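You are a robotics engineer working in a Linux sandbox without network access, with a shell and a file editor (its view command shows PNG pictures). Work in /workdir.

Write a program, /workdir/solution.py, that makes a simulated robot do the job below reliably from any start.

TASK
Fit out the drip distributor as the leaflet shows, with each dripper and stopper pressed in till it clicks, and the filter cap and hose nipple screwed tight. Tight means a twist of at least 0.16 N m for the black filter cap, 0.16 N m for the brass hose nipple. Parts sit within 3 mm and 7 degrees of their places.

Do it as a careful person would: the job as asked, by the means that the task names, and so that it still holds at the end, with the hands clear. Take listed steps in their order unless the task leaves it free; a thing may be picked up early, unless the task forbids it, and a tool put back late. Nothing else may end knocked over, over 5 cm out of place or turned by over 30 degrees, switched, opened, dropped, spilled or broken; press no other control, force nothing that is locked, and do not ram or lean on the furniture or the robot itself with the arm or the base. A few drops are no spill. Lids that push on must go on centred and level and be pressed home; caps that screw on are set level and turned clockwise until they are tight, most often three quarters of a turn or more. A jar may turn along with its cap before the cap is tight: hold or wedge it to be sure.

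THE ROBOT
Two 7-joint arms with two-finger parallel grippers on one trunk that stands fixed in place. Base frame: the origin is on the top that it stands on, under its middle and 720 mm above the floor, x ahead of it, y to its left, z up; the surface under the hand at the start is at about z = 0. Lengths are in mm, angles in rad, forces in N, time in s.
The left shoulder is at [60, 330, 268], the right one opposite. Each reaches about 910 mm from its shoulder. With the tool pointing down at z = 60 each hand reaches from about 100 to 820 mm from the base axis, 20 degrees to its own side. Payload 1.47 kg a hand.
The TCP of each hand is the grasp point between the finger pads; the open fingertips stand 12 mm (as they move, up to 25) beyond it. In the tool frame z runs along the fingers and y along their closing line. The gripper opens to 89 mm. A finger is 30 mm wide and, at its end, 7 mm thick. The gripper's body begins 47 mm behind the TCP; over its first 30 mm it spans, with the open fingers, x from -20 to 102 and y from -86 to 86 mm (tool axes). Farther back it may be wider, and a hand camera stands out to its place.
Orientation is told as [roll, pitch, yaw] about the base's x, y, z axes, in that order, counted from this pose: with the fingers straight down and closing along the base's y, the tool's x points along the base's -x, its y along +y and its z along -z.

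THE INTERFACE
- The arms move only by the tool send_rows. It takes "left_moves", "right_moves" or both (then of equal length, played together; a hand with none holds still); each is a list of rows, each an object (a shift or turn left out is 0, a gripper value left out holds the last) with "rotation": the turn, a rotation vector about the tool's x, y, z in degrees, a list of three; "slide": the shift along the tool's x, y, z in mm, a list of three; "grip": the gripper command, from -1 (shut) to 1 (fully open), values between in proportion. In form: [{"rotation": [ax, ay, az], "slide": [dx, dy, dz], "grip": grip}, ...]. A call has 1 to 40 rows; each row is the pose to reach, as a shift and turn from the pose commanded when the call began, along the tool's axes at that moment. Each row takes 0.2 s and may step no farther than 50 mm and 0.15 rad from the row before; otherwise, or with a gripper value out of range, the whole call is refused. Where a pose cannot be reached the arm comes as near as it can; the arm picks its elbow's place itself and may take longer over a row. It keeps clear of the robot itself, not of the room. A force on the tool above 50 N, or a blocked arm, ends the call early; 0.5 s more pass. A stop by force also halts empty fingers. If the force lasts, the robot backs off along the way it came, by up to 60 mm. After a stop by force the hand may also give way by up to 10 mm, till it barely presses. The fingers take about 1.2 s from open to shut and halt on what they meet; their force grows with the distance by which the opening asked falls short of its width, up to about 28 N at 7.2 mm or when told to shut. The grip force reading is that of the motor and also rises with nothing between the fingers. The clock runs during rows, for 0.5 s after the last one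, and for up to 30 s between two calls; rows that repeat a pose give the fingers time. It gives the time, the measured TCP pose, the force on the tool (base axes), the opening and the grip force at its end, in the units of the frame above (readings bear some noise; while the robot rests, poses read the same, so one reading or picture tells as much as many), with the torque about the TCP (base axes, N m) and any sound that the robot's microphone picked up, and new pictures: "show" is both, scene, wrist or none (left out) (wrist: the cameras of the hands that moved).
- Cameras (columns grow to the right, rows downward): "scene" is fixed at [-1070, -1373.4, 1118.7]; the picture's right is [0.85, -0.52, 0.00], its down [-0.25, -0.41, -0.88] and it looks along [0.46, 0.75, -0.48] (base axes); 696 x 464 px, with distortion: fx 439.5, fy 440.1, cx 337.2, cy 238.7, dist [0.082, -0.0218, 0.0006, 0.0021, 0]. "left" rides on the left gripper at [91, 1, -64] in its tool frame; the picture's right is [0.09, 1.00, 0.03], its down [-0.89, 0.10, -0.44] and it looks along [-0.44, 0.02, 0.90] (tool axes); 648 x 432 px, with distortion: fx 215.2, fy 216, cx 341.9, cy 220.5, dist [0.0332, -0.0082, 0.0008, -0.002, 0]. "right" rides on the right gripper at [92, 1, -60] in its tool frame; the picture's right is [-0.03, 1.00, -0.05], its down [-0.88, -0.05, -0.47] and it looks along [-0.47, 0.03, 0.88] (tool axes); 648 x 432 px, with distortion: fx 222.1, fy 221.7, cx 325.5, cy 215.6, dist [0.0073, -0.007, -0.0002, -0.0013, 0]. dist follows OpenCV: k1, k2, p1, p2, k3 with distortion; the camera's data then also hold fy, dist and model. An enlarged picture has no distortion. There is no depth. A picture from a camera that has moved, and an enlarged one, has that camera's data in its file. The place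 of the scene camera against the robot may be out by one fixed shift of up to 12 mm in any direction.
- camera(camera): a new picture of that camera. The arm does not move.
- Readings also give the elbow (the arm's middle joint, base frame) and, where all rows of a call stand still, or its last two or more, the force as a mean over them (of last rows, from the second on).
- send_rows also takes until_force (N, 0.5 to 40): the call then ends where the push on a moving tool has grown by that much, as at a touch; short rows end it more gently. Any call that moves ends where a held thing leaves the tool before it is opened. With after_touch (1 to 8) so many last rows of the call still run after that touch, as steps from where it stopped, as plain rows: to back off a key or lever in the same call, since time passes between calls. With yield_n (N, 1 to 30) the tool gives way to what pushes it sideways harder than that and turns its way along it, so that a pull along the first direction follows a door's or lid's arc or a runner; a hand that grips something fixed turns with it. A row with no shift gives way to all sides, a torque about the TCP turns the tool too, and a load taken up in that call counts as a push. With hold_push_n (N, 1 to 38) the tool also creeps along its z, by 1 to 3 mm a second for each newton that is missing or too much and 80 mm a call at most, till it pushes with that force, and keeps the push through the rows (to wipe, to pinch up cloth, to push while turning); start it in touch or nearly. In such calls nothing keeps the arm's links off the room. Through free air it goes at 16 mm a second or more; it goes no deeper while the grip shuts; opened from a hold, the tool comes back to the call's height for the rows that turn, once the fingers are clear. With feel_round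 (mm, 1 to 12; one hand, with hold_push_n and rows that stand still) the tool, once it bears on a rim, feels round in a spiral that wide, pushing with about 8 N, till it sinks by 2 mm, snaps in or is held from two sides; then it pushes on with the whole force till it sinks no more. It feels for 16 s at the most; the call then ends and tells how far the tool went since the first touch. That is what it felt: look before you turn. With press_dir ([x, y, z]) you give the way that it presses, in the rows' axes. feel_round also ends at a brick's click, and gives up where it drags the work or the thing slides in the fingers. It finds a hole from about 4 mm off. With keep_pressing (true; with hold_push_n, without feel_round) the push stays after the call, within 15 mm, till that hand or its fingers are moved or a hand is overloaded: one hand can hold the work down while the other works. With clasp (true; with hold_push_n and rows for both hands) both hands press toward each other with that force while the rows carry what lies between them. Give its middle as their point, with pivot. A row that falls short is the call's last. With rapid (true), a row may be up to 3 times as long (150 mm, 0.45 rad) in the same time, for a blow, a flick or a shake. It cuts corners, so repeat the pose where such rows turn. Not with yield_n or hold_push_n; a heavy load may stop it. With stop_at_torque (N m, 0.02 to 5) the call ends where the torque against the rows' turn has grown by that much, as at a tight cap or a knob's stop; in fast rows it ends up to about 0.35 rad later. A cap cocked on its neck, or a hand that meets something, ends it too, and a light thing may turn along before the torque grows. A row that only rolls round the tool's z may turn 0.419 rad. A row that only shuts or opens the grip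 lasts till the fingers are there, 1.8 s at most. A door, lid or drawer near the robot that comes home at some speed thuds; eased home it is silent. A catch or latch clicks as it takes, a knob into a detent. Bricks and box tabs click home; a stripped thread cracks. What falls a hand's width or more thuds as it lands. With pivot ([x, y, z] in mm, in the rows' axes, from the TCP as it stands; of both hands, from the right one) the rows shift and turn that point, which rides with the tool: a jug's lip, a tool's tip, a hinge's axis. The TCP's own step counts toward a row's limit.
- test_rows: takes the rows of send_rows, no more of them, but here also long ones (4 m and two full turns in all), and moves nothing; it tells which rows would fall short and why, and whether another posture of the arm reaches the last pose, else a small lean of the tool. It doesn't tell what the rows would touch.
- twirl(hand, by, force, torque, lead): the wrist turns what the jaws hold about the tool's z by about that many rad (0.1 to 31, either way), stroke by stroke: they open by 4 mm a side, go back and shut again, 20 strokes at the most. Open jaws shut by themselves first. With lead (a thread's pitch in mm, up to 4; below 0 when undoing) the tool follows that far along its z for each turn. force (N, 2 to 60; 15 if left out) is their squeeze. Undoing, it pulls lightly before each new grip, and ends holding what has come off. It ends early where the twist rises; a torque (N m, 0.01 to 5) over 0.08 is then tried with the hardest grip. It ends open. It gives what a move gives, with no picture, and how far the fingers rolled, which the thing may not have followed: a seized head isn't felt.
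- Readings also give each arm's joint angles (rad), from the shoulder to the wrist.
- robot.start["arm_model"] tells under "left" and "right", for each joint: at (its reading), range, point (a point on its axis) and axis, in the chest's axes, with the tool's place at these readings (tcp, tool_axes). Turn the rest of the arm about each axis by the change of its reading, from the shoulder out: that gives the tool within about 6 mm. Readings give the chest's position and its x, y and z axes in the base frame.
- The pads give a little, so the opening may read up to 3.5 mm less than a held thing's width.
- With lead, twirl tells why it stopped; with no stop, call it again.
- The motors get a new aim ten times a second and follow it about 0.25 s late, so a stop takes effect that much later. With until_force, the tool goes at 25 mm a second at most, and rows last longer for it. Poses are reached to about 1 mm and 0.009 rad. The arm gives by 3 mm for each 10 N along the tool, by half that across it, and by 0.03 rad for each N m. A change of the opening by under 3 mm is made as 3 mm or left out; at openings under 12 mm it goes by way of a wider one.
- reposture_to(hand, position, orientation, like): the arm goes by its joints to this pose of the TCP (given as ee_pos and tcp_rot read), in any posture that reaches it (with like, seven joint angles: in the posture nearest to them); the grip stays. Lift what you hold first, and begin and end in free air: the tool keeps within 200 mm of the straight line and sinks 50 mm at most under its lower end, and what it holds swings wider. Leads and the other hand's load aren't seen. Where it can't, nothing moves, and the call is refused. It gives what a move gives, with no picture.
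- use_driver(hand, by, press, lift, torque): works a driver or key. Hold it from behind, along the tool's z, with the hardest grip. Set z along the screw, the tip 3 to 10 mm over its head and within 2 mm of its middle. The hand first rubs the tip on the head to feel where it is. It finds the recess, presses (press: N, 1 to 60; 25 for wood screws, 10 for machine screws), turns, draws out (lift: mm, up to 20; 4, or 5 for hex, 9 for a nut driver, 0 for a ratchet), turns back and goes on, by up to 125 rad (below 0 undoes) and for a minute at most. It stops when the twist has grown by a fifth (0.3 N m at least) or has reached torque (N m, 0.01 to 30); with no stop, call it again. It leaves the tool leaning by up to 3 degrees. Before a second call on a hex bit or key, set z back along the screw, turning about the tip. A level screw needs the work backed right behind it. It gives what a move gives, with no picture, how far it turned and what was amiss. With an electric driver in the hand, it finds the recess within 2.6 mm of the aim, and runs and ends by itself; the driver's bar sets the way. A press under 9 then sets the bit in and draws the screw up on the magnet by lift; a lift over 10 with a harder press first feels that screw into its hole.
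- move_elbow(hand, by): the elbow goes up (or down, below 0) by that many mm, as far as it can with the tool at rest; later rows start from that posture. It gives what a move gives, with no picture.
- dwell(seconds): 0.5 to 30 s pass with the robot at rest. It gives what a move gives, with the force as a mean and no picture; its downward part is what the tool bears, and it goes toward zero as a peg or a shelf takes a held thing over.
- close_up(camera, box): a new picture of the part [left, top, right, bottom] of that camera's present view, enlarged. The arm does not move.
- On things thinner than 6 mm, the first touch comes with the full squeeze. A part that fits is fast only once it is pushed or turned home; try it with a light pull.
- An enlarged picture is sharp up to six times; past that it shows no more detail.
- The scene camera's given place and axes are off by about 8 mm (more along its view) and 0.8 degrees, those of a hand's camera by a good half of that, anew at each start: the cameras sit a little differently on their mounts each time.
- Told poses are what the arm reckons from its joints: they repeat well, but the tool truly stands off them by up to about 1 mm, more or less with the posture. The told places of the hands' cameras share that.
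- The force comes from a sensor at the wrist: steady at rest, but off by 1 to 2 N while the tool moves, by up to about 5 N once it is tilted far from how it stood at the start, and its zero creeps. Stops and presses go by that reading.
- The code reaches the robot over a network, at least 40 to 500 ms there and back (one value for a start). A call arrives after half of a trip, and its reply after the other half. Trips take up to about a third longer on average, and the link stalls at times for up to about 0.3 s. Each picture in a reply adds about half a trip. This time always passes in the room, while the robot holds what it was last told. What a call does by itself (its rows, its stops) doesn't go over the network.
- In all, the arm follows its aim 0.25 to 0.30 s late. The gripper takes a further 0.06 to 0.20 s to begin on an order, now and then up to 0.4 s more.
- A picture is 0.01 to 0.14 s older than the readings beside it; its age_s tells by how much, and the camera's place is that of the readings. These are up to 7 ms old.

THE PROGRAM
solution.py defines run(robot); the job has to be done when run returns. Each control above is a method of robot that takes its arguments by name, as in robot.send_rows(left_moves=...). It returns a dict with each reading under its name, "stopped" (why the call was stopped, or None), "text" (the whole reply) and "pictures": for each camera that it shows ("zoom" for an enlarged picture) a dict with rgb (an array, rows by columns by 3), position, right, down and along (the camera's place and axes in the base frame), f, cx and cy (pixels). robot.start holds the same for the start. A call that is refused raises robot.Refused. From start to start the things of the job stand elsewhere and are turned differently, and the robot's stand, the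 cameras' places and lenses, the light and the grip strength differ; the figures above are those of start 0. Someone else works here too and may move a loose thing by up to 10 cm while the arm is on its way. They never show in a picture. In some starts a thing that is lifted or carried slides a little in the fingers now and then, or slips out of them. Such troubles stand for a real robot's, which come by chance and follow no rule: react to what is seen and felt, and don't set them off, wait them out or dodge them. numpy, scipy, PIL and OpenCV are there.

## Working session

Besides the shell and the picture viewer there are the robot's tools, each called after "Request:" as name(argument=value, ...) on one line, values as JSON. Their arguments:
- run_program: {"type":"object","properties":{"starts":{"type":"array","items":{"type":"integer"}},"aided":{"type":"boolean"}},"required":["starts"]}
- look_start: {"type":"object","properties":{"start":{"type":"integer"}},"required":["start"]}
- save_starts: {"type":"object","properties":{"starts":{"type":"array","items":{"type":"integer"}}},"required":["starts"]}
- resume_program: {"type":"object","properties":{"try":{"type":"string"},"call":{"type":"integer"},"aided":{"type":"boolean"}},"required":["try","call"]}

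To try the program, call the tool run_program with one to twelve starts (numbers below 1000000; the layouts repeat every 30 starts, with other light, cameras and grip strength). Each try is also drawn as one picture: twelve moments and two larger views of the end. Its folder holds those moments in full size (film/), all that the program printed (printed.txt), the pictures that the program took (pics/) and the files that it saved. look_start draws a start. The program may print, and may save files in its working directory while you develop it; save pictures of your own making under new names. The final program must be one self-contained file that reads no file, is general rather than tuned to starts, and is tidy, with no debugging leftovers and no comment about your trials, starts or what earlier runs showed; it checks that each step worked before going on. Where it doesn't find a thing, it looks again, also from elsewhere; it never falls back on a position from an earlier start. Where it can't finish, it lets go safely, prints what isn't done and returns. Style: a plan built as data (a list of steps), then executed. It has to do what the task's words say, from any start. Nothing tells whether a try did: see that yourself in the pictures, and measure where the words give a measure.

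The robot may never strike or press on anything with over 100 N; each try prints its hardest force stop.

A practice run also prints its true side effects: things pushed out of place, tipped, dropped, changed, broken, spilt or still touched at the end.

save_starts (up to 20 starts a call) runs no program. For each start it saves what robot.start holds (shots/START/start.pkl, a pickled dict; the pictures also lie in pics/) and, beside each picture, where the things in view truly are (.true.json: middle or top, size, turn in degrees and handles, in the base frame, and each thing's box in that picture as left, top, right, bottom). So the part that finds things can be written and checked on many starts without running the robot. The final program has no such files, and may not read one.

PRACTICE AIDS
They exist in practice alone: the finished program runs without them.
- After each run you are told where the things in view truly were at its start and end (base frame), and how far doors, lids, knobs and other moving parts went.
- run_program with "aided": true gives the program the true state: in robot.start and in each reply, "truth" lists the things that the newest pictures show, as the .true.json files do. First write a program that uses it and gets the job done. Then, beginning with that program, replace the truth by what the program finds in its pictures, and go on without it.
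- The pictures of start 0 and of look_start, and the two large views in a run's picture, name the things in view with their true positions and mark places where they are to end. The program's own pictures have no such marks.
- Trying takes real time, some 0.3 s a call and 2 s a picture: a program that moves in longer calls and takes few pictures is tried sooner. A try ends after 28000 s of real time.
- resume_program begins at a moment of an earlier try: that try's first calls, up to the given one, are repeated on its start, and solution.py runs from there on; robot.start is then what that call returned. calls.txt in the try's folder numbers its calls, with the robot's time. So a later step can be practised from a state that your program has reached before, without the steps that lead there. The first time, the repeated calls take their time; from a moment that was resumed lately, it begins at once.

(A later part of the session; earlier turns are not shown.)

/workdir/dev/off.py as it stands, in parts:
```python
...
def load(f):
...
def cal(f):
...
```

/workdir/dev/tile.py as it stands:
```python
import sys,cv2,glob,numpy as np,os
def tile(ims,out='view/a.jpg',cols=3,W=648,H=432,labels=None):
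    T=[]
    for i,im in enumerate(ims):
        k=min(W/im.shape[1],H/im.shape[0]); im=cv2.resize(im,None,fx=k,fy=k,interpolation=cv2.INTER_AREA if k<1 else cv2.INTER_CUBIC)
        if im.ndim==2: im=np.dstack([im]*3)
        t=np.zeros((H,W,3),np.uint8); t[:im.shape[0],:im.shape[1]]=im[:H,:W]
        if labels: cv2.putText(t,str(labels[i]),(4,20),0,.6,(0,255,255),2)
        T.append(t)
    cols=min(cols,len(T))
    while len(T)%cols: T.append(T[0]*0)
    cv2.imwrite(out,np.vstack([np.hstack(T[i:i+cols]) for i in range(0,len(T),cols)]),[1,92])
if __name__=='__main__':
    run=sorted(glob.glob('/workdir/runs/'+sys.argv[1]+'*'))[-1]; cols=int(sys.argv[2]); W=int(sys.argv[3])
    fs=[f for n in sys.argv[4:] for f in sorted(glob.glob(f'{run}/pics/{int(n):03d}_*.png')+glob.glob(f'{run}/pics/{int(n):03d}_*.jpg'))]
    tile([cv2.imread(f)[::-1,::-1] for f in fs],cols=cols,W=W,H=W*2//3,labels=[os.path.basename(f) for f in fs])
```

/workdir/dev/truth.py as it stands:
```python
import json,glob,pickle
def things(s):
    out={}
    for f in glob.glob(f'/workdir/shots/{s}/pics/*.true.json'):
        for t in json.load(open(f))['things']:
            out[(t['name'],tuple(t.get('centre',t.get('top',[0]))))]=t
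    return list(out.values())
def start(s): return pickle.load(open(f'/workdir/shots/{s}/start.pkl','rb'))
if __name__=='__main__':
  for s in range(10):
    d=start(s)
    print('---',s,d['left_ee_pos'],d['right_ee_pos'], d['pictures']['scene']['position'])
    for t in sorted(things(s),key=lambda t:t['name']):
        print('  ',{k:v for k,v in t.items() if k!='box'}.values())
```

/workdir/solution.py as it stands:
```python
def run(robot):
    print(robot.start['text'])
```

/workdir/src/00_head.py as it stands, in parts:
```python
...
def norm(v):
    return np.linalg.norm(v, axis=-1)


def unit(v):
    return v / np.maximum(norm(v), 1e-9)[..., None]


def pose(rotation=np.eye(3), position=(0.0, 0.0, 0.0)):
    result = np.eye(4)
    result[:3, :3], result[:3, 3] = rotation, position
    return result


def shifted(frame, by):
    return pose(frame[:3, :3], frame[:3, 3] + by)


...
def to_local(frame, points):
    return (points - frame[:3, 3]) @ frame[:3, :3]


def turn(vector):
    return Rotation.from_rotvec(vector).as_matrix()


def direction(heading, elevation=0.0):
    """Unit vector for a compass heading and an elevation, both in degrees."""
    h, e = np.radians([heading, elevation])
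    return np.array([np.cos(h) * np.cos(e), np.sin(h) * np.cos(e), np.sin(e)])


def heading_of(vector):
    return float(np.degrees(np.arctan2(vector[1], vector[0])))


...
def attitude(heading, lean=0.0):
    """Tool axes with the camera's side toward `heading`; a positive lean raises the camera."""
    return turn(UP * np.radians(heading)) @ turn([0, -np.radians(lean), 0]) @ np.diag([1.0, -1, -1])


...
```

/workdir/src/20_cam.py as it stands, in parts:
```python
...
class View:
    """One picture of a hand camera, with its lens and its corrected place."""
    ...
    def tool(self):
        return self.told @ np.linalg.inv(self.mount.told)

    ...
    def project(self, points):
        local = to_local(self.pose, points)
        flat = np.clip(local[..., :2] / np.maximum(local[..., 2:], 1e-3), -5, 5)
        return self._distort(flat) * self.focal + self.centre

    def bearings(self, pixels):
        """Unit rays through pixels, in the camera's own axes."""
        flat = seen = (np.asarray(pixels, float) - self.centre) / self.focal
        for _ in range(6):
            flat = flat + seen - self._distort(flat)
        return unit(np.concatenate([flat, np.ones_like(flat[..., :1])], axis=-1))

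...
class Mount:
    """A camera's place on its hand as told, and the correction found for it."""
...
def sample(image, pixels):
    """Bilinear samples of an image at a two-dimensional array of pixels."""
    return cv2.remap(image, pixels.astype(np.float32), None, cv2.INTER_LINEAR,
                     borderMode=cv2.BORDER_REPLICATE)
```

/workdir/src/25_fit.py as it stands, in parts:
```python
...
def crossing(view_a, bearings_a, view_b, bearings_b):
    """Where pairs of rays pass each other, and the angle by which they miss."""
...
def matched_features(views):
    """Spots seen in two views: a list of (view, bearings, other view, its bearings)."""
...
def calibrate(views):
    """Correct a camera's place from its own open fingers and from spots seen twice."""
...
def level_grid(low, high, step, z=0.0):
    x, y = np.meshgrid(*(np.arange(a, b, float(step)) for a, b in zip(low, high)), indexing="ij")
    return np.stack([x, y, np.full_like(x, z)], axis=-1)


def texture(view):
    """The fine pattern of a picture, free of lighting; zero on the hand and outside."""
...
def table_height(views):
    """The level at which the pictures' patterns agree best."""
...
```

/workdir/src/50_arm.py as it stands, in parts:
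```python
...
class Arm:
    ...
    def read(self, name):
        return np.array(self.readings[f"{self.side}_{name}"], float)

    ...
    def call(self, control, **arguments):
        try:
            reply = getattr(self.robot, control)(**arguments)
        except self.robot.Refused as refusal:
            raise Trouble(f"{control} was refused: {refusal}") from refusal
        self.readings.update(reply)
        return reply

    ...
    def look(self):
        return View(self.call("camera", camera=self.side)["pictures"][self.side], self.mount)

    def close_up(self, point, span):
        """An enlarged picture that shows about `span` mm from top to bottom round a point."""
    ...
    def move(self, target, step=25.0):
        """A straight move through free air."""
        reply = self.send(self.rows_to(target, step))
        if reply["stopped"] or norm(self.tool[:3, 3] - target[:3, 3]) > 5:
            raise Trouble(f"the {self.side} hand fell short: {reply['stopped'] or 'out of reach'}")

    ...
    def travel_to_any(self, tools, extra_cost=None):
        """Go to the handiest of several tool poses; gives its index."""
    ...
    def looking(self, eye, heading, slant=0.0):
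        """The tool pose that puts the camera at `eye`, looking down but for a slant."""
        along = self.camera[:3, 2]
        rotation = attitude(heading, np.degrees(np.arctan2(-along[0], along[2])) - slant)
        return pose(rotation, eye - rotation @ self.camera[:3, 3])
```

View /workdir/view/a.jpg

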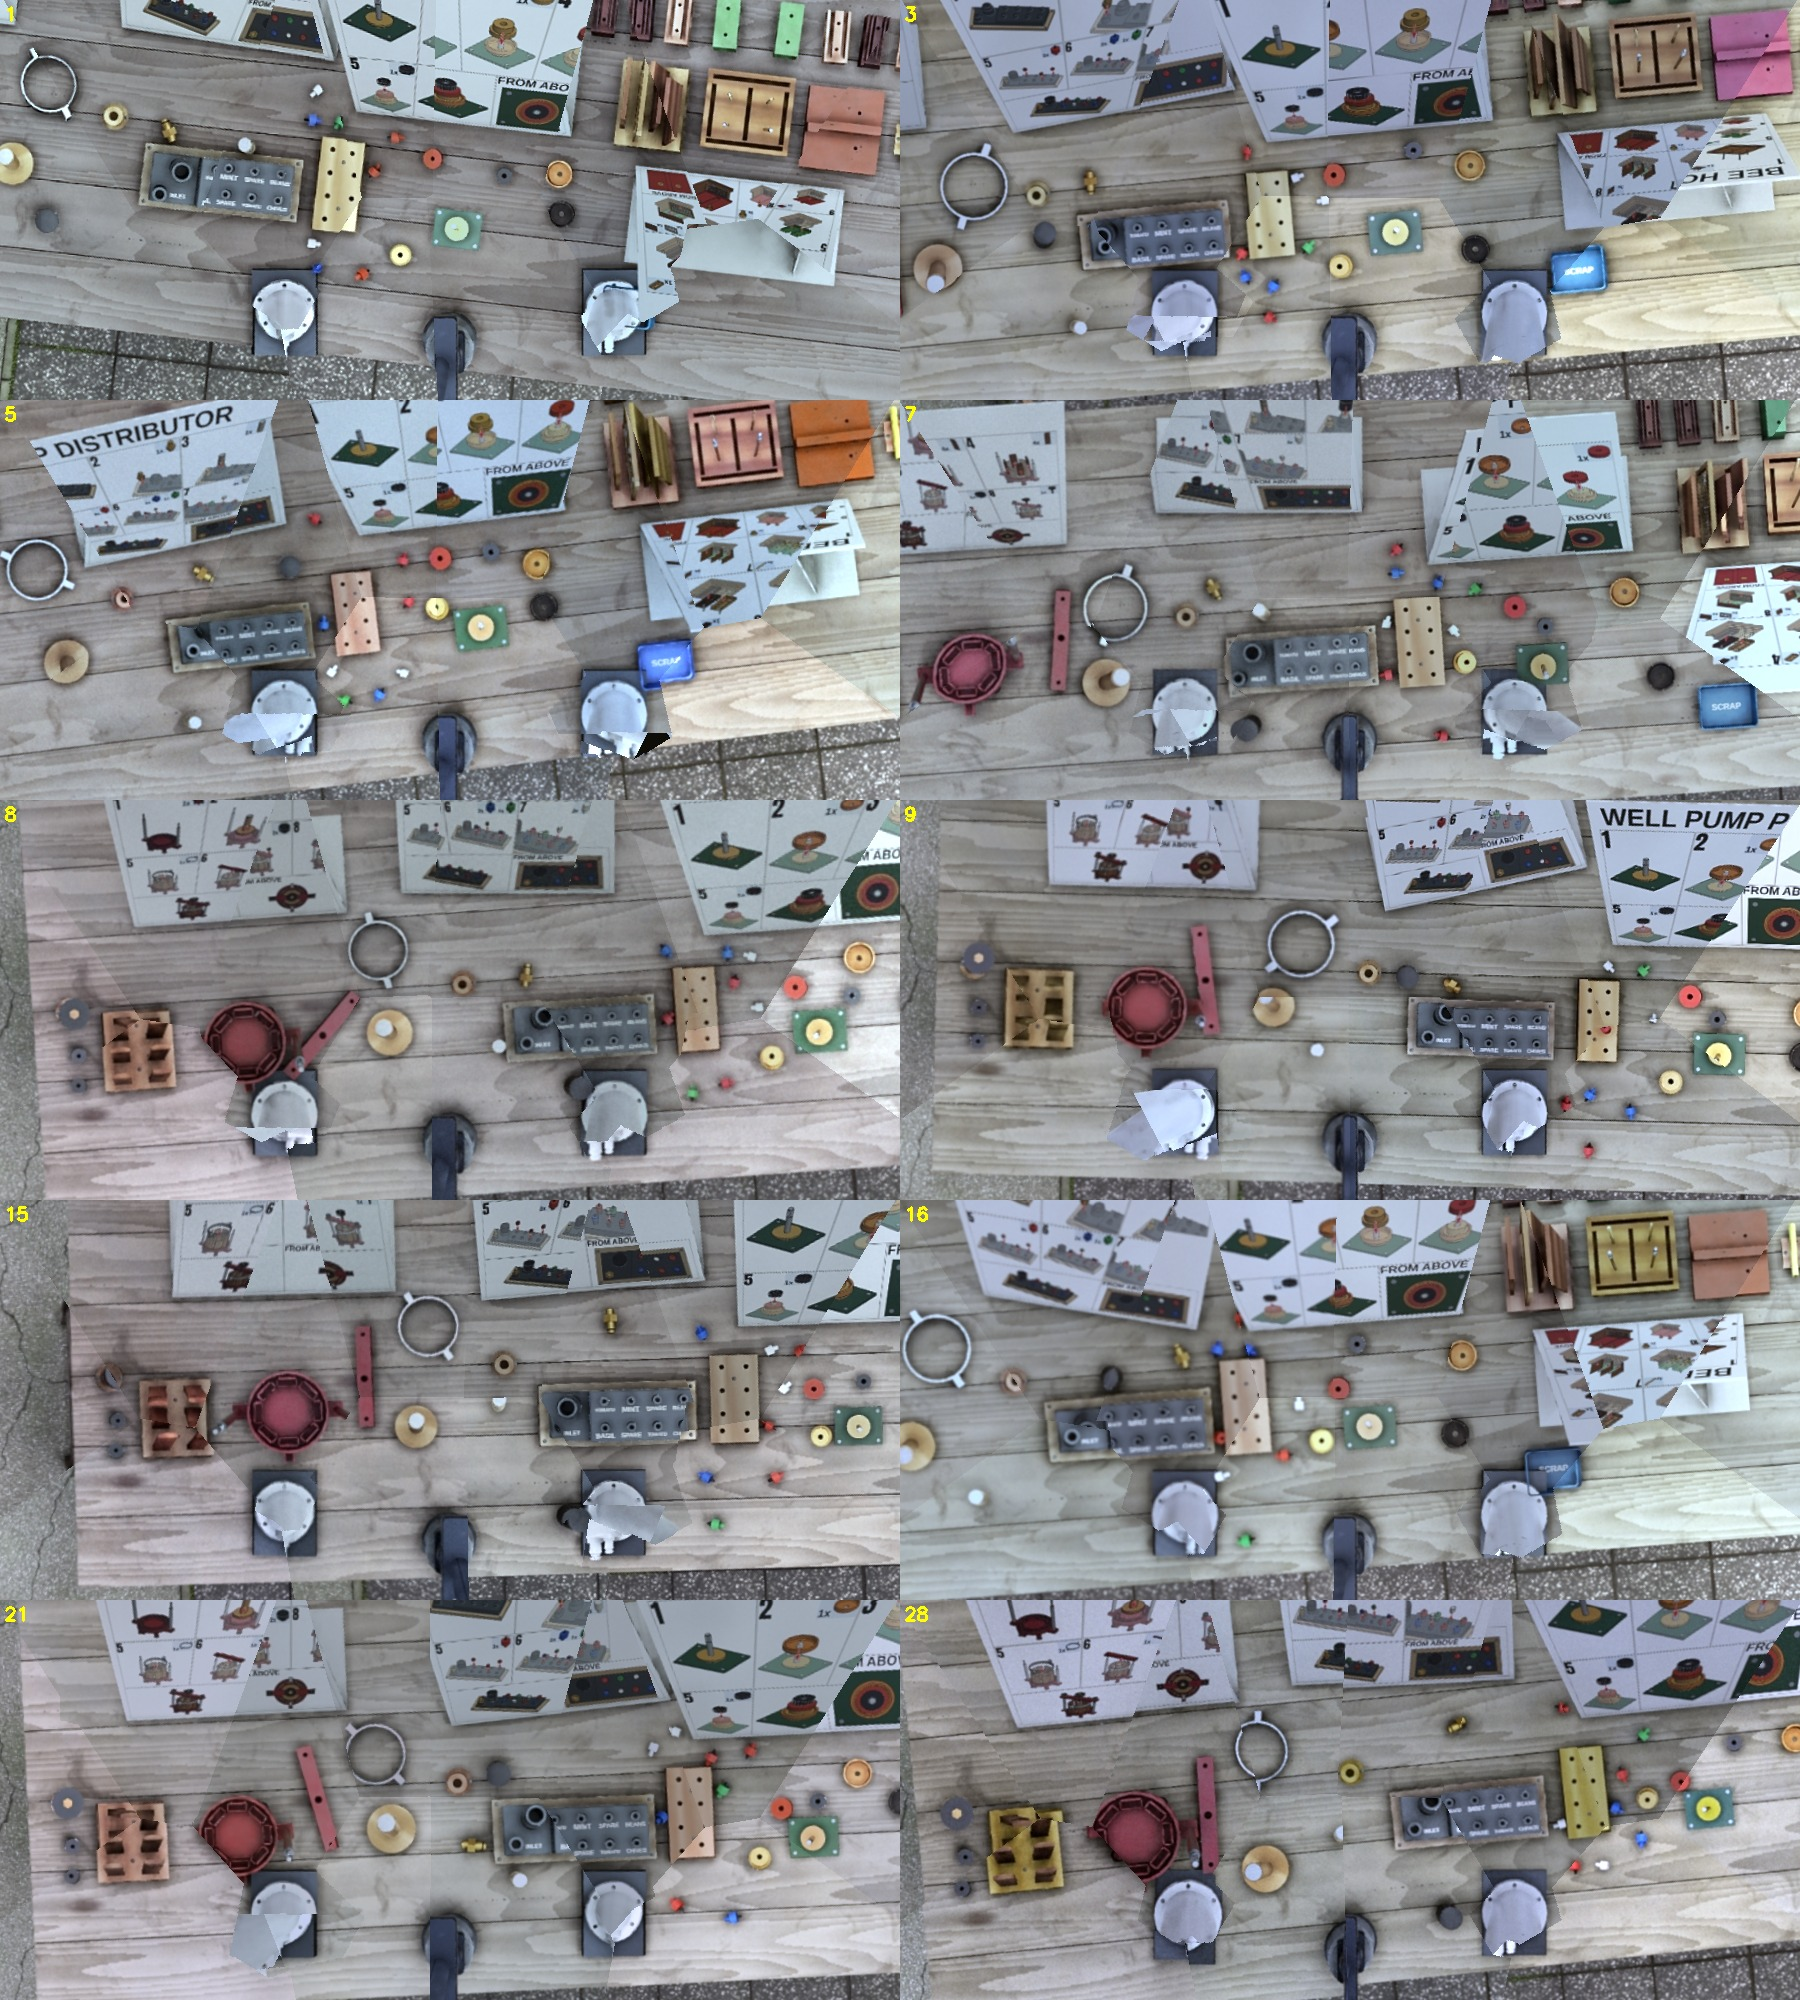

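```bash
cd /workdir && cat > dev/raw.py <<'E'
import pickle,time
def raw(o):
    if isinstance(o,View): return dict(rgb=o.rgb,right=o.told[:3,0],down=o.told[:3,1],along=o.told[:3,2],position=o.told[:3,3],f=o.focal[0],fy=o.focal[1],cx=o.centre[0],cy=o.centre[1],dist=o.distortion,mt=o.mount.told,mc=o.mount.correction)
    if isinstance(o,dict): return {k:raw(v) for k,v in o.items()}
    if isinstance(o,(list,tuple)): return [raw(v) for v in o]
    return o
def unraw(o):
    if isinstance(o,dict) and 'mt' in o: return View(o,Mount(o['mt'],o['mc']))
    if isinstance(o,dict): return {k:unraw(v) for k,v in o.items()}
    if isinstance(o,(list,tuple)): return [unraw(v) for v in o]
    return o
E
cat > dev/x6.py <<'E'
class Room:
    floor=305
    def ball_gap(self,b):
        h=np.where(b[...,0]>500,305,self.floor)
        return (b[...,2]-b[...,3]-h)[:,4:].min(1)
SURVEY=[(330,330,480,0),(400,70,480,-10),(170,70,480,-120),(420,520,480,-20),(300,380,500,70)]
def run(robot):
    rd=dict(robot.start); room=Room()
    A={s:Arm(robot,s,rd,room) for s in('left','right')}; A['left'].other=A['right'];A['right'].other=A['left']
    key=KEYS[min(KEYS,key=lambda k:norm(np.array(k)-rd['left_ee_pos']))]
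    for a in A.values(): a.move(shifted(a.tool,UP*(400-a.tool[2,3])),40)
    c,r=map(np.array,key); s=1 if c[1]>0 else -1; a=A['left' if s>0 else 'right']
    a.other.travel_to_any([pose(attitude(0),[300,-s*400,450])])
    D={'wide':[],'zoom':[],'c':c,'r':r}
    for x,y,z,h in SURVEY:
        a.travel_to_any([a.looking(np.array([x,y*s,z]),h*s)]); a.call('dwell',seconds=.5); D['wide'].append(a.look())
    calibrate(D['wide']); D['z']=z=table_height(D['wide']); print(z); room.floor=90
    for e,h,sl in(((20,80,300),0,0),((20,-170,300),0,0),((150,-40,260),0,-20),((30,260,240),90,-40),((30,-380,240),-90,-40)):
        try: a.travel_to_any([a.looking(np.array([*c,z])+e,h,sl)])
        except Trouble as t: print(e,t); continue
        a.call('dwell',seconds=.5)
        D['zoom'].append([a.look(),a.close_up(np.array([*c,z+30]),220)]+[a.close_up(np.array([c[0],c[1]+dy,z+35]),120) for dy in(90,-90)]+[a.close_up(np.array([*r,z+15]),200)])
    pickle.dump(raw(D),open('dist.pkl','wb'))
E
python3 - <<'E' > dev/keys.py
import sys; sys.path.insert(0,'dev')
from truth import start
print('KEYS=',{tuple(start(s)['left_ee_pos']):v for s,v in {8:((224,-260),(264,-492)),16:((230,442),(270,210)),28:((260,-236),(296,-468))}.items()})
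E
cat dev/keys.py; cat src/*.py dev/raw.py dev/keys.py dev/x6.py > solution.py
```

```text
KEYS= {(389.5, -38.4, 294.6): ((224, -260), (264, -492)), (358.4, 466.6, 332.0): ((230, 442), (270, 210)), (462.3, -26.4, 295.1): ((260, -236), (296, -468))}
```

Request:
run_program(starts=[8,16,28], aided=true)

```text
start 8: the program ran to its end; ended at 44 s after 28 calls; force stops 0; side effects: none; picture: runs/012_start8/film.png
truly, at the start (base frame, mm): mesh filter middle [185.0, -97.0, 17.0], turned -85.0 degrees; red dripper middle [111.0, -554.0, 1.0], turned -78.0 degrees; green dripper middle [91.0, -489.0, 1.0], turned -5.0 degrees; white stopper middle [267.0, -615.0, -1.0], turned 93.0 degrees; red dripper middle [317.0, -570.0, 1.0], turned 166.0 degrees; blue dripper middle [377.0, -431.0, 1.0], turned -140.0 degrees; white stopper middle [367.0, -600.0, -1.0], turned 74.0 degrees; red dripper middle [243.0, -434.0, 0.0], turned 46.0 degrees; blue dripper middle [373.0, -557.0, 1.0], turned -1.0 degrees; brass hose nipple middle [331.0, -152.0, 3.0], turned 80.0 degrees; brass spreader middle [161.0, -644.0, 1.0], turned -80.0 degrees; red valve disc middle [303.0, -694.0, -4.0], turned -107.0 degrees; black piston nut middle [287.0, -806.0, -1.0], turned -141.0 degrees; new leather middle [361.0, -820.0, -3.0], turned -37.0 degrees; drip distributor leaflet middle [589.0, -118.0, 125.0], turned -90.0 degrees; split leather middle [282.0, -934.0, -3.0], turned -53.0 degrees
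truly, at the end (base frame, mm): mesh filter middle [185.0, -97.0, 17.0], turned -85.0 degrees; red dripper middle [111.0, -554.0, 1.0], turned -78.0 degrees; green dripper middle [91.0, -489.0, 1.0], turned -5.0 degrees; white stopper middle [267.0, -615.0, -1.0], turned 93.0 degrees; red dripper middle [317.0, -570.0, 1.0], turned 166.0 degrees; blue dripper middle [377.0, -431.0, 1.0], turned -140.0 degrees; white stopper middle [367.0, -600.0, -1.0], turned 74.0 degrees; red dripper middle [243.0, -434.0, 0.0], turned 46.0 degrees; blue dripper middle [373.0, -557.0, 1.0], turned -1.0 degrees; black filter cap middle [107.0, -249.0, 9.0], turned -8.0 degrees; brass hose nipple middle [331.0, -152.0, 3.0], turned 80.0 degrees; pressing plate middle [212.0, 119.0, 39.0], turned -51.0 degrees; drip distributor leaflet middle [589.0, -118.0, 125.0], turned -90.0 degrees; steel hoop middle [379.0, 140.0, -1.0], turned -74.0 degrees; berry press pan middle [198.0, 400.0, 86.0], turned -86.0 degrees; berry press leaflet middle [537.0, 423.0, 125.0], turned -86.0 degrees
-7.813166901469231
(20, -170, 300) the right arm has no clear posture there
(150, -40, 260) reposture_to was refused: it found no way there; nothing moved
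(30, 260, 240) the right arm has no clear posture there
(30, -380, 240) the right arm has no clear posture there

start 16: the program ran to its end; ended at 46 s after 34 calls; force stops 0; side effects: none; picture: runs/012_start16/film.png
truly, at the start (base frame, mm): mesh filter middle [82.0, 736.0, 19.0], turned 106.0 degrees; red dripper middle [442.0, 221.0, 1.0], turned 178.0 degrees; green dripper middle [2.0, 203.0, 1.0], turned 103.0 degrees; white stopper middle [129.0, 250.0, -1.0], turned 16.0 degrees; red dripper middle [169.0, 128.0, 1.0], turned 96.0 degrees; blue dripper middle [379.0, 267.0, 1.0], turned -13.0 degrees; white stopper middle [271.0, 100.0, -1.0], turned 93.0 degrees; red dripper middle [210.0, 263.0, 8.0], turned 48.0 degrees; blue dripper middle [380.0, 200.0, 1.0], turned -24.0 degrees; black filter cap middle [326.0, 477.0, 11.0], turned 93.0 degrees; brass hose nipple middle [367.0, 337.0, 3.0], turned 114.0 degrees; drip distributor leaflet middle [551.0, 503.0, 126.0], turned -99.0 degrees; pump piston leaflet middle [532.0, -7.0, 126.0], turned -86.0 degrees; black piston nut middle [391.0, -17.0, -2.0], turned -91.0 degrees; red valve disc middle [303.0, 20.0, -4.0], turned -61.0 degrees; brass spreader middle [197.0, 56.0, 1.0], turned -97.0 degrees
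truly, at the end (base frame, mm): mesh filter middle [82.0, 736.0, 19.0], turned 106.0 degrees; red dripper middle [442.0, 221.0, 1.0], turned 178.0 degrees; green dripper middle [2.0, 203.0, 1.0], turned 103.0 degrees; white stopper middle [129.0, 250.0, -1.0], turned 16.0 degrees; red dripper middle [169.0, 128.0, 1.0], turned 96.0 degrees; blue dripper middle [379.0, 267.0, 1.0], turned -13.0 degrees; white stopper middle [271.0, 100.0, -1.0], turned 93.0 degrees; red dripper middle [210.0, 263.0, 8.0], turned 48.0 degrees; blue dripper middle [380.0, 200.0, 1.0], turned -24.0 degrees; black filter cap middle [326.0, 477.0, 11.0], turned 93.0 degrees; brass hose nipple middle [367.0, 337.0, 3.0], turned 114.0 degrees; drip distributor leaflet middle [551.0, 503.0, 126.0], turned -99.0 degrees; brass spreader middle [197.0, 56.0, 1.0], turned -97.0 degrees; red valve disc middle [303.0, 20.0, -4.0], turned -61.0 degrees; pump piston leaflet middle [532.0, -7.0, 126.0], turned -86.0 degrees; black piston nut middle [391.0, -17.0, -2.0], turned -91.0 degrees
-7.950451474636793
(20, -170, 300) the left arm has no clear posture there
(30, 260, 240) the left arm has no clear posture there
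(30, -380, 240) the left arm has no clear posture there

start 28: the program ran to its end; ended at 89 s after 58 calls; force stops 0; side effects: none; picture: runs/012_start28/film.png
truly, at the start (base frame, mm): mesh filter middle [217.0, 25.0, 24.0], turned 130.0 degrees; red dripper middle [333.0, -545.0, 7.0], turned 113.0 degrees; green dripper middle [410.0, -587.0, 7.0], turned 45.0 degrees; white stopper middle [147.0, -507.0, 5.0], turned 84.0 degrees; red dripper middle [145.0, -454.0, 7.0], turned -83.0 degrees; blue dripper middle [268.0, -533.0, 7.0], turned 152.0 degrees; white stopper middle [232.0, -418.0, 5.0], turned 108.0 degrees; red dripper middle [462.0, -424.0, 7.0], turned 172.0 degrees; blue dripper middle [198.0, -584.0, 7.0], turned 180.0 degrees; black filter cap middle [53.0, -193.0, 16.0], turned 68.0 degrees; brass hose nipple middle [429.0, -214.0, 10.0], turned -153.0 degrees; drip distributor leaflet middle [611.0, -99.0, 140.0], turned -87.0 degrees; steel hoop middle [372.0, 184.0, 5.0], turned -91.0 degrees; brass spreader middle [285.0, -595.0, 7.0], turned -126.0 degrees; red valve disc middle [318.0, -661.0, 2.0], turned -68.0 degrees
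truly, at the end (base frame, mm): mesh filter middle [217.0, 25.0, 24.0], turned 130.0 degrees; red dripper middle [333.0, -545.0, 7.0], turned 113.0 degrees; green dripper middle [410.0, -587.0, 7.0], turned 45.0 degrees; white stopper middle [147.0, -507.0, 5.0], turned 84.0 degrees; red dripper middle [145.0, -454.0, 7.0], turned -83.0 degrees; blue dripper middle [268.0, -533.0, 7.0], turned 152.0 degrees; white stopper middle [232.0, -418.0, 5.0], turned 108.0 degrees; red dripper middle [462.0, -424.0, 7.0], turned 172.0 degrees; blue dripper middle [198.0, -584.0, 7.0], turned 180.0 degrees; black filter cap middle [53.0, -193.0, 16.0], turned 68.0 degrees; brass hose nipple middle [429.0, -214.0, 10.0], turned -153.0 degrees; brass spreader middle [285.0, -595.0, 7.0], turned -126.0 degrees; red valve disc middle [318.0, -661.0, 2.0], turned -68.0 degrees; black piston nut middle [391.0, -769.0, 5.0], turned -124.0 degrees; pump piston leaflet middle [569.0, -679.0, 140.0], turned -84.0 degrees; new leather middle [401.0, -889.0, 3.0], turned -96.0 degrees
-2.230131447315216
```

```bash
cd /workdir && cat >> dev/off.py <<'E'
exec(open('/workdir/dev/raw.py').read())
def pk(pat,name): return unraw(pickle.load(open(sorted(glob.glob(f'/workdir/runs/{pat}/{name}.pkl'))[-1],'rb')))
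def bgr(v,g=.7): return (255*(v.rgb[:,:,::-1]/255.)**g).astype('uint8')
E
cat > dev/t3.py <<'E'
exec(open('dev/off.py').read())
D=pk('012*28','dist'); Z=D['zoom']
tile([bgr(Z[i][j]) for i,j in((0,1),(0,2),(1,4),(2,2),(3,2),(4,4))],cols=3)
E
python3 dev/t3.py; cat runs/012_start8/calls.txt | tail -8 | cut -c1-400
```

```text
20 37.5 s reposture_to
21 40.2 s reposture_to
22 41.4 s dwell
23 41.8 s camera
24 42.2 s close_up
25 42.6 s close_up
26 43.0 s close_up
27 43.4 s close_up
```

View /workdir/view/a.jpg

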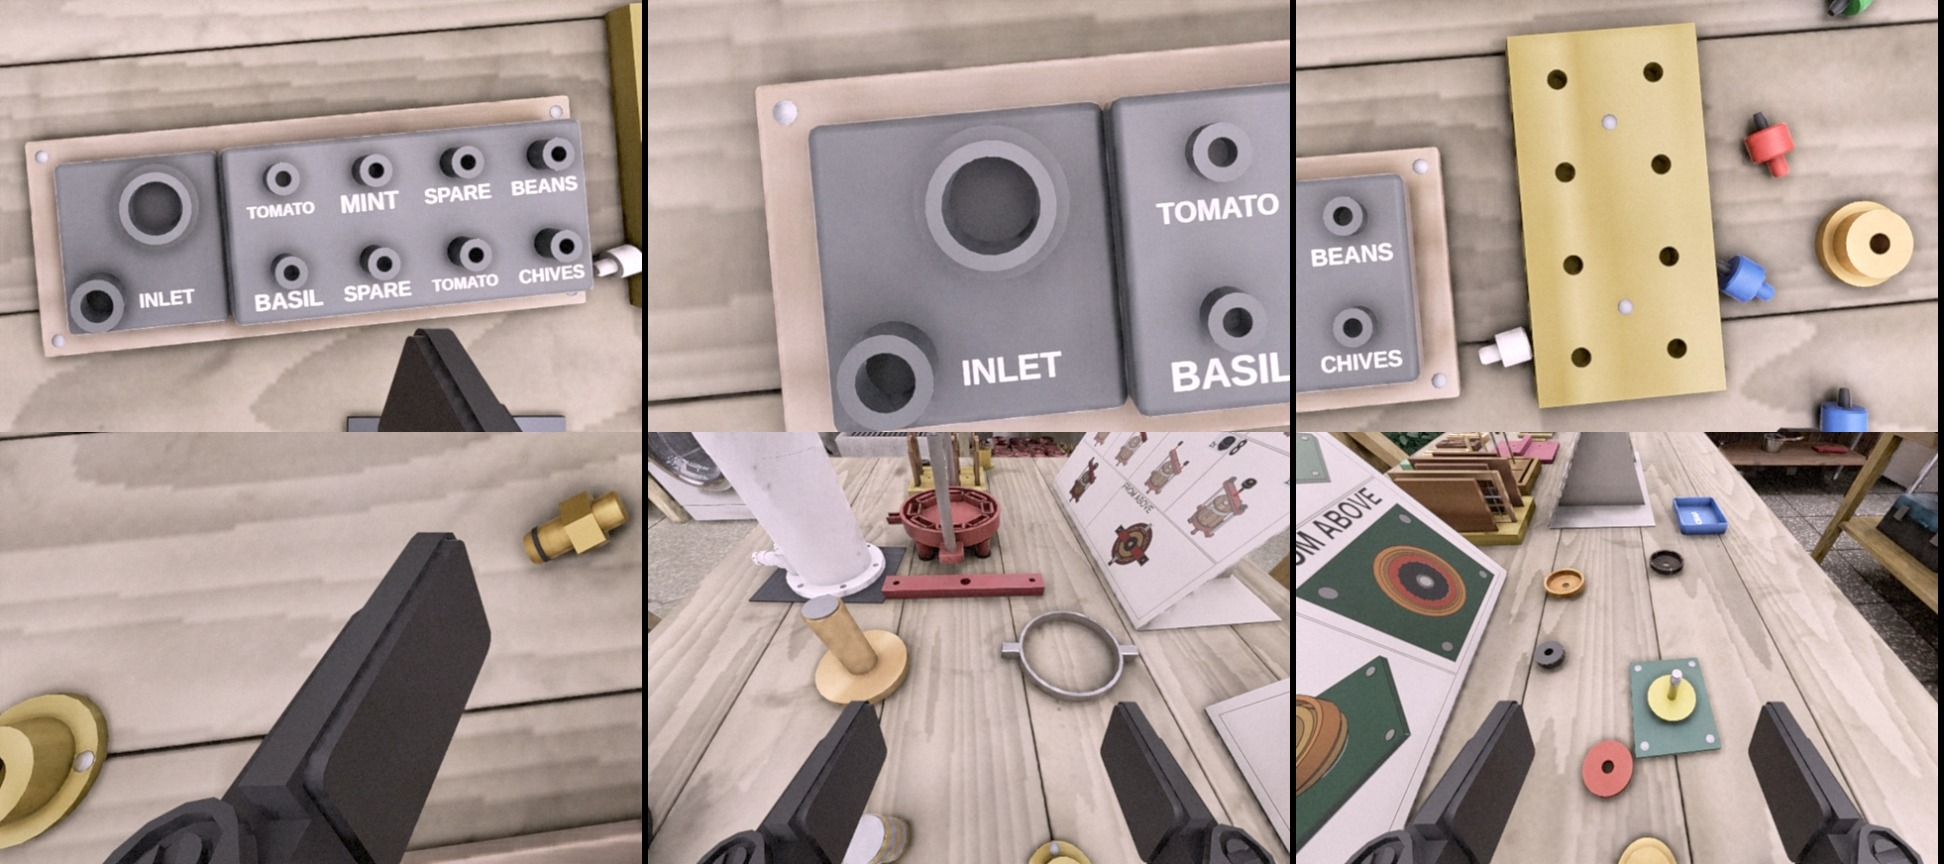

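```bash
cd /workdir && cat > dev/t3.py <<'E'
exec(open('dev/off.py').read())
D=pk('012*28','dist'); Z=D['zoom']
tile([bgr(Z[i][j]) for i,j in((1,1),(1,2),(0,4))],cols=3)
E
python3 dev/t3.py
```

```text
(no output)
```

View /workdir/view/a.jpg

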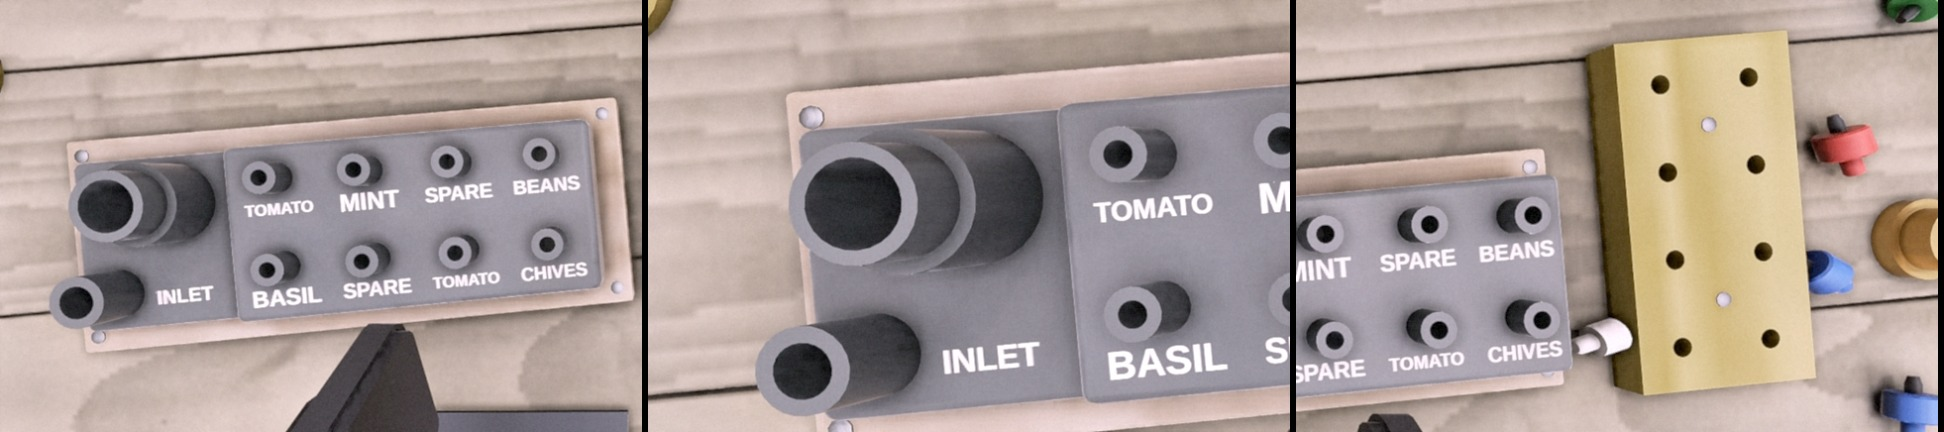

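```bash
cd /workdir && cat > dev/t3.py <<'E'
exec(open('dev/off.py').read())
D=pk('012*28','dist'); Z=D['zoom']
def tri(va,a,vb,b): return crossing(va,va.bearings(np.array([a])%648),vb,vb.bearings(np.array([b])%648))[0][0]
P={}
for n,a,b in [('b0',(283,179),(259,178)),('b1',(375,170),(353,170)),('b2',(467,162),(446,162)),('b3',(558,154),(539,153)),('f0',(291,273),(267,270)),('f1',(384,264),(362,261)),('f2',(476,255),(455,253)),('f3',(566,246),(547,244)),
 ('board0',(26,143),(67,143)),('board1',(568,96),(615,98)),('board2',(45,356),(87,352)),('board3',(586,303),(633,299)),('blk0',(223,149),(224,149)),('blk1',(580,119),(585,120)),('blk2',(237,325),(239,320)),('blk3',(594,290),(599,287)),('low0',(55,166),(75,165)),('low2',(70,334),(90,330))]:
    P[n]=tri(Z[0][1],a,Z[1][1],b)
for n,a,b in [('well',(990,205),(853,203)),('wellin',(990,156),(853,155)),('wellout',(990,139),(853,140)),('shoulder',(1069,204),(975,202)),('inlet',(885,383),(803,371)),('inletin',(885,353),(803,342)),('inletout',(885,335),(803,326)),('I',(966,378),(946,360)),('B',(1178,380),(1114,366)),('p',(1222,152),(1118,155)),('pin',(1222,137),(1118,140)),('pout',(1222,123),(1118,126))]:
    P[n]=tri(Z[0][2],a,Z[1][2],b)
c=np.mean([P[r+str(i)] for r in 'bf' for i in range(4)],0); u=P['b0']+P['f0']-P['b3']-P['f3']; c[2]=D['z']
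F=pose(turn(UP*np.radians(heading_of(u)-90)),c); print(c,heading_of(u)-90)
for n,a,b in [('r0',(1615,44),(1508,38)),('r1',(1787,31),(1694,23)),('r2',(1644,394),(1540,407)),('r3',(1815,377),(1726,389)),('h0',(1660,84),(1557,79)),('h1',(1748,77),(1653,72)),('h2',(1667,172),(1565,172)),('h7',(1770,339),(1677,348)),('s',(1708,125),(1609,122))]:
    P[n]=tri(Z[0][4],a,Z[1][4],b)
for n,p in P.items(): print(n,to_local(F,p).round(1),end='; ')
from truth import things
for s in(28,8,16,0): print('\n',s,[(t['name'],t['size']) for t in things(s) if t['name'].split()[-1] in('nipple','filter','cap','stopper') or 'green' in t['name']])
E
python3 dev/t3.py
```

```text
[ 263.31 -282.78   -2.23] 5.862514938250882
b0 [22.6 67.6 50.1]; b1 [22.9 22.7 50.3]; b2 [ 22.7 -22.4  50.8]; b3 [ 22.5 -67.8  50.8]; f0 [-22.7  67.9  50.3]; f1 [-22.7  22.5  50.4]; f2 [-22.6 -22.7  51. ]; f3 [-22.6 -67.8  51. ]; board0 [ 53.8 197.3  12.1]; board1 [  53.3 -105.2   13.6]; board2 [-62.7 197.8  11.8]; board3 [ -63.4 -105.1   13.8]; blk0 [40.  93.6 37. ]; blk1 [ 39.  -90.3  38.7]; blk2 [-48.9  94.5  36.9]; blk3 [-49.  -89.8  38.9]; low0 [ 39.5 180.3  24.7]; low2 [-48.4 180.5  25. ]; well [ 14.6 130.   59.6]; wellin [ 26.9 128.9  59.7]; wellout [ 31.2 128.5  59.6]; shoulder [ 12.2 109.4  48.2]; inlet [-30.9 162.5  45.8]; inletin [-22.9 161.7  45.9]; inletout [-18.2 161.3  45.8]; I [-36.2 142.2  27.5]; B [-39.7  83.3  39.3]; p [22.3 67.9 50.2]; pin [26.2 67.5 50.2]; pout [29.9 67.2 50.2]; r0 [ 101.4 -145.5   16.2]; r1 [ 100.7 -232.5   17.2]; r2 [ -71.2 -145.    16.2]; r3 [ -71.4 -232.9   16.6]; h0 [  80.  -166.4   16.3]; h1 [  79.8 -211.5   16.4]; h2 [  36.6 -166.3   16.2]; h7 [ -50.3 -211.4   16.5]; s [  57.9 -188.8   16.6]; 
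 28 [('mesh filter', [24.0, 24.0, 54.0]), ('green dripper', [20.0, 20.0, 33.0]), ('white stopper', [16.0, 16.0, 24.0]), ('white stopper', [16.0, 16.0, 24.0]), ('black filter cap', [43.0, 43.0, 38.0]), ('brass hose nipple', [28.0, 24.0, 45.0])]

 8 [('mesh filter', [23.0, 23.0, 53.0]), ('green dripper', [19.0, 19.0, 32.0]), ('white stopper', [16.0, 16.0, 23.0]), ('white stopper', [16.0, 16.0, 23.0]), ('brass hose nipple', [27.0, 24.0, 44.0])]

 16 [('mesh filter', [26.0, 26.0, 58.0]), ('green dripper', [21.0, 21.0, 35.0]), ('white stopper', [17.0, 17.0, 26.0]), ('white stopper', [17.0, 17.0, 26.0]), ('black filter cap', [46.0, 46.0, 40.0]), ('brass hose nipple', [30.0, 26.0, 48.0])]

 0 [('mesh filter', [25.0, 25.0, 56.0]), ('green dripper', [21.0, 21.0, 34.0]), ('white stopper', [16.0, 16.0, 25.0]), ('white stopper', [16.0, 16.0, 25.0]), ('black filter cap', [44.0, 44.0, 39.0]), ('brass hose nipple', [29.0, 25.0, 46.0])]
```

```bash
cd /workdir && cat > dev/t3.py <<'E'
exec(open('dev/off.py').read())
D=cal(28); best={}
for t,v in D['zoom']:
    d=norm(v.pose[:2,3]-t['centre'][:2]); k=t['name']
    if 'filter' in k: d=-d
    if k not in best or d<best[k][0]: best[k]=(d,t,v)
ims=[]
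for k,(d,t,v) in best.items():
    if 'blue' in k: continue
    print(k,round(d),t['centre'],t['yaw'],t['tilt'])
    c=np.array(t['centre']); a=UP if t['tilt']==0 else direction(t['yaw'])
    if t['tilt']:
        pass
    w=unit(np.cross(a,v.pose[:3,3]-c)); K=10
    u,q=np.meshgrid(np.arange(-32,32,1/K),np.arange(-24,24,1/K))
    o=sample(bgr(v),v.project(c+u[...,None]*a+q[...,None]*w)); o0=o.copy()
    for g in range(-30,31,5):
        cv2.line(o,((g+32)*K,0),((g+32)*K,999),(0,255,0) if g else (255,0,0)); cv2.line(o,(0,(g+24)*K),(999,(g+24)*K),(0,255,0) if g else (255,0,0))
    ims.append(cv2.addWeighted(o,.3,o0,.7,0))
tile(ims,cols=3,W=640,H=480)
E
python3 dev/t3.py
```

```text
mesh filter -196 [217.0, 25.0, 24.0] 130.0 0
red dripper 94 [333.0, -545.0, 7.0] 113.0 90
white stopper 129 [232.0, -418.0, 5.0] 108.0 90
brass hose nipple 143 [429.0, -214.0, 10.0] -153.0 90
black filter cap -171 [53.0, -193.0, 16.0] 68.0 0
green dripper 10 [410.0, -587.0, 7.0] 45.0 90
```

View /workdir/view/a.jpg

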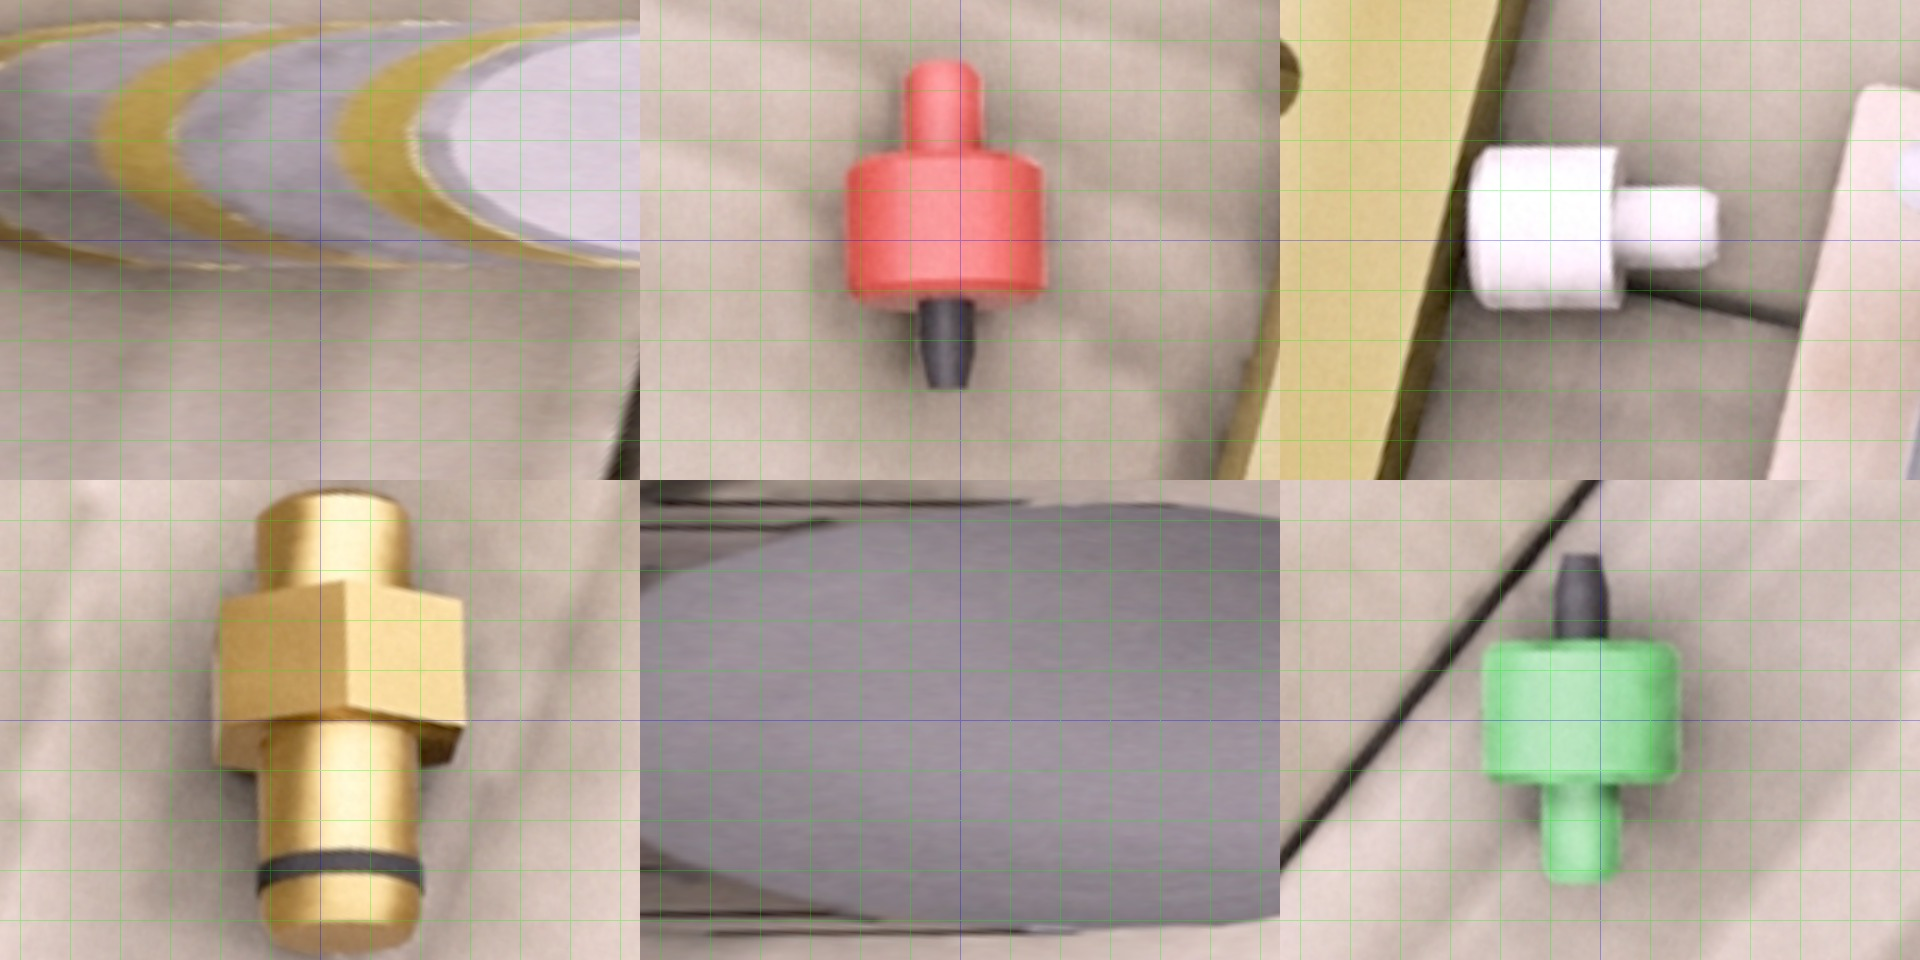

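```bash
cd /workdir
cat > dev/t4.py <<'E'
exec(open('dev/off.py').read())
from truth import things
ims=[]
for n in map(int,sys.argv[1:]):
    D=cal(n); V=D['views']; t0=time.time()
    G=level_grid((-120,-900),(700,900),2,D['z'])
    T=np.array([sample(texture(v),v.project(G)) for v in V]); near=np.array([norm(G[...,:2]-v.pose[:2,3])<520 for v in V]); T*=near
    seen=(T!=0).astype('f')
    B=lambda a,s=6: cv2.GaussianBlur(a,(0,0),s)
    ag=B(T.sum(0)**2-(T**2).sum(0))/(B((T**2).sum(0)*(seen.sum(0)-1))+1e-3)
    im=cv2.applyColorMap(np.clip(ag*300,0,255).astype('uint8'),cv2.COLORMAP_VIRIDIS)[::-1,::-1].copy()
    P=[]
    for p in matched_features(V):
        q,m=crossing(*p); P.append(q[(abs(m)*220<1)&(q[:,2]>30)])
    for x,y,z in np.vstack(P): cv2.circle(im,(int((900-y)/2),int((700-x)/2)),1,(int(z*.8),int(z*.8),255),-1)
    ims.append(im); print(time.time()-t0)
tile(ims,cols=2,W=900,H=410,labels=sys.argv[1:])
E
python3 dev/t4.py 1 3 5 15 16 21
```

```text
3.1878340244293213
2.838822603225708
2.703732490539551
2.6654605865478516
2.893780469894409
2.8102316856384277
```

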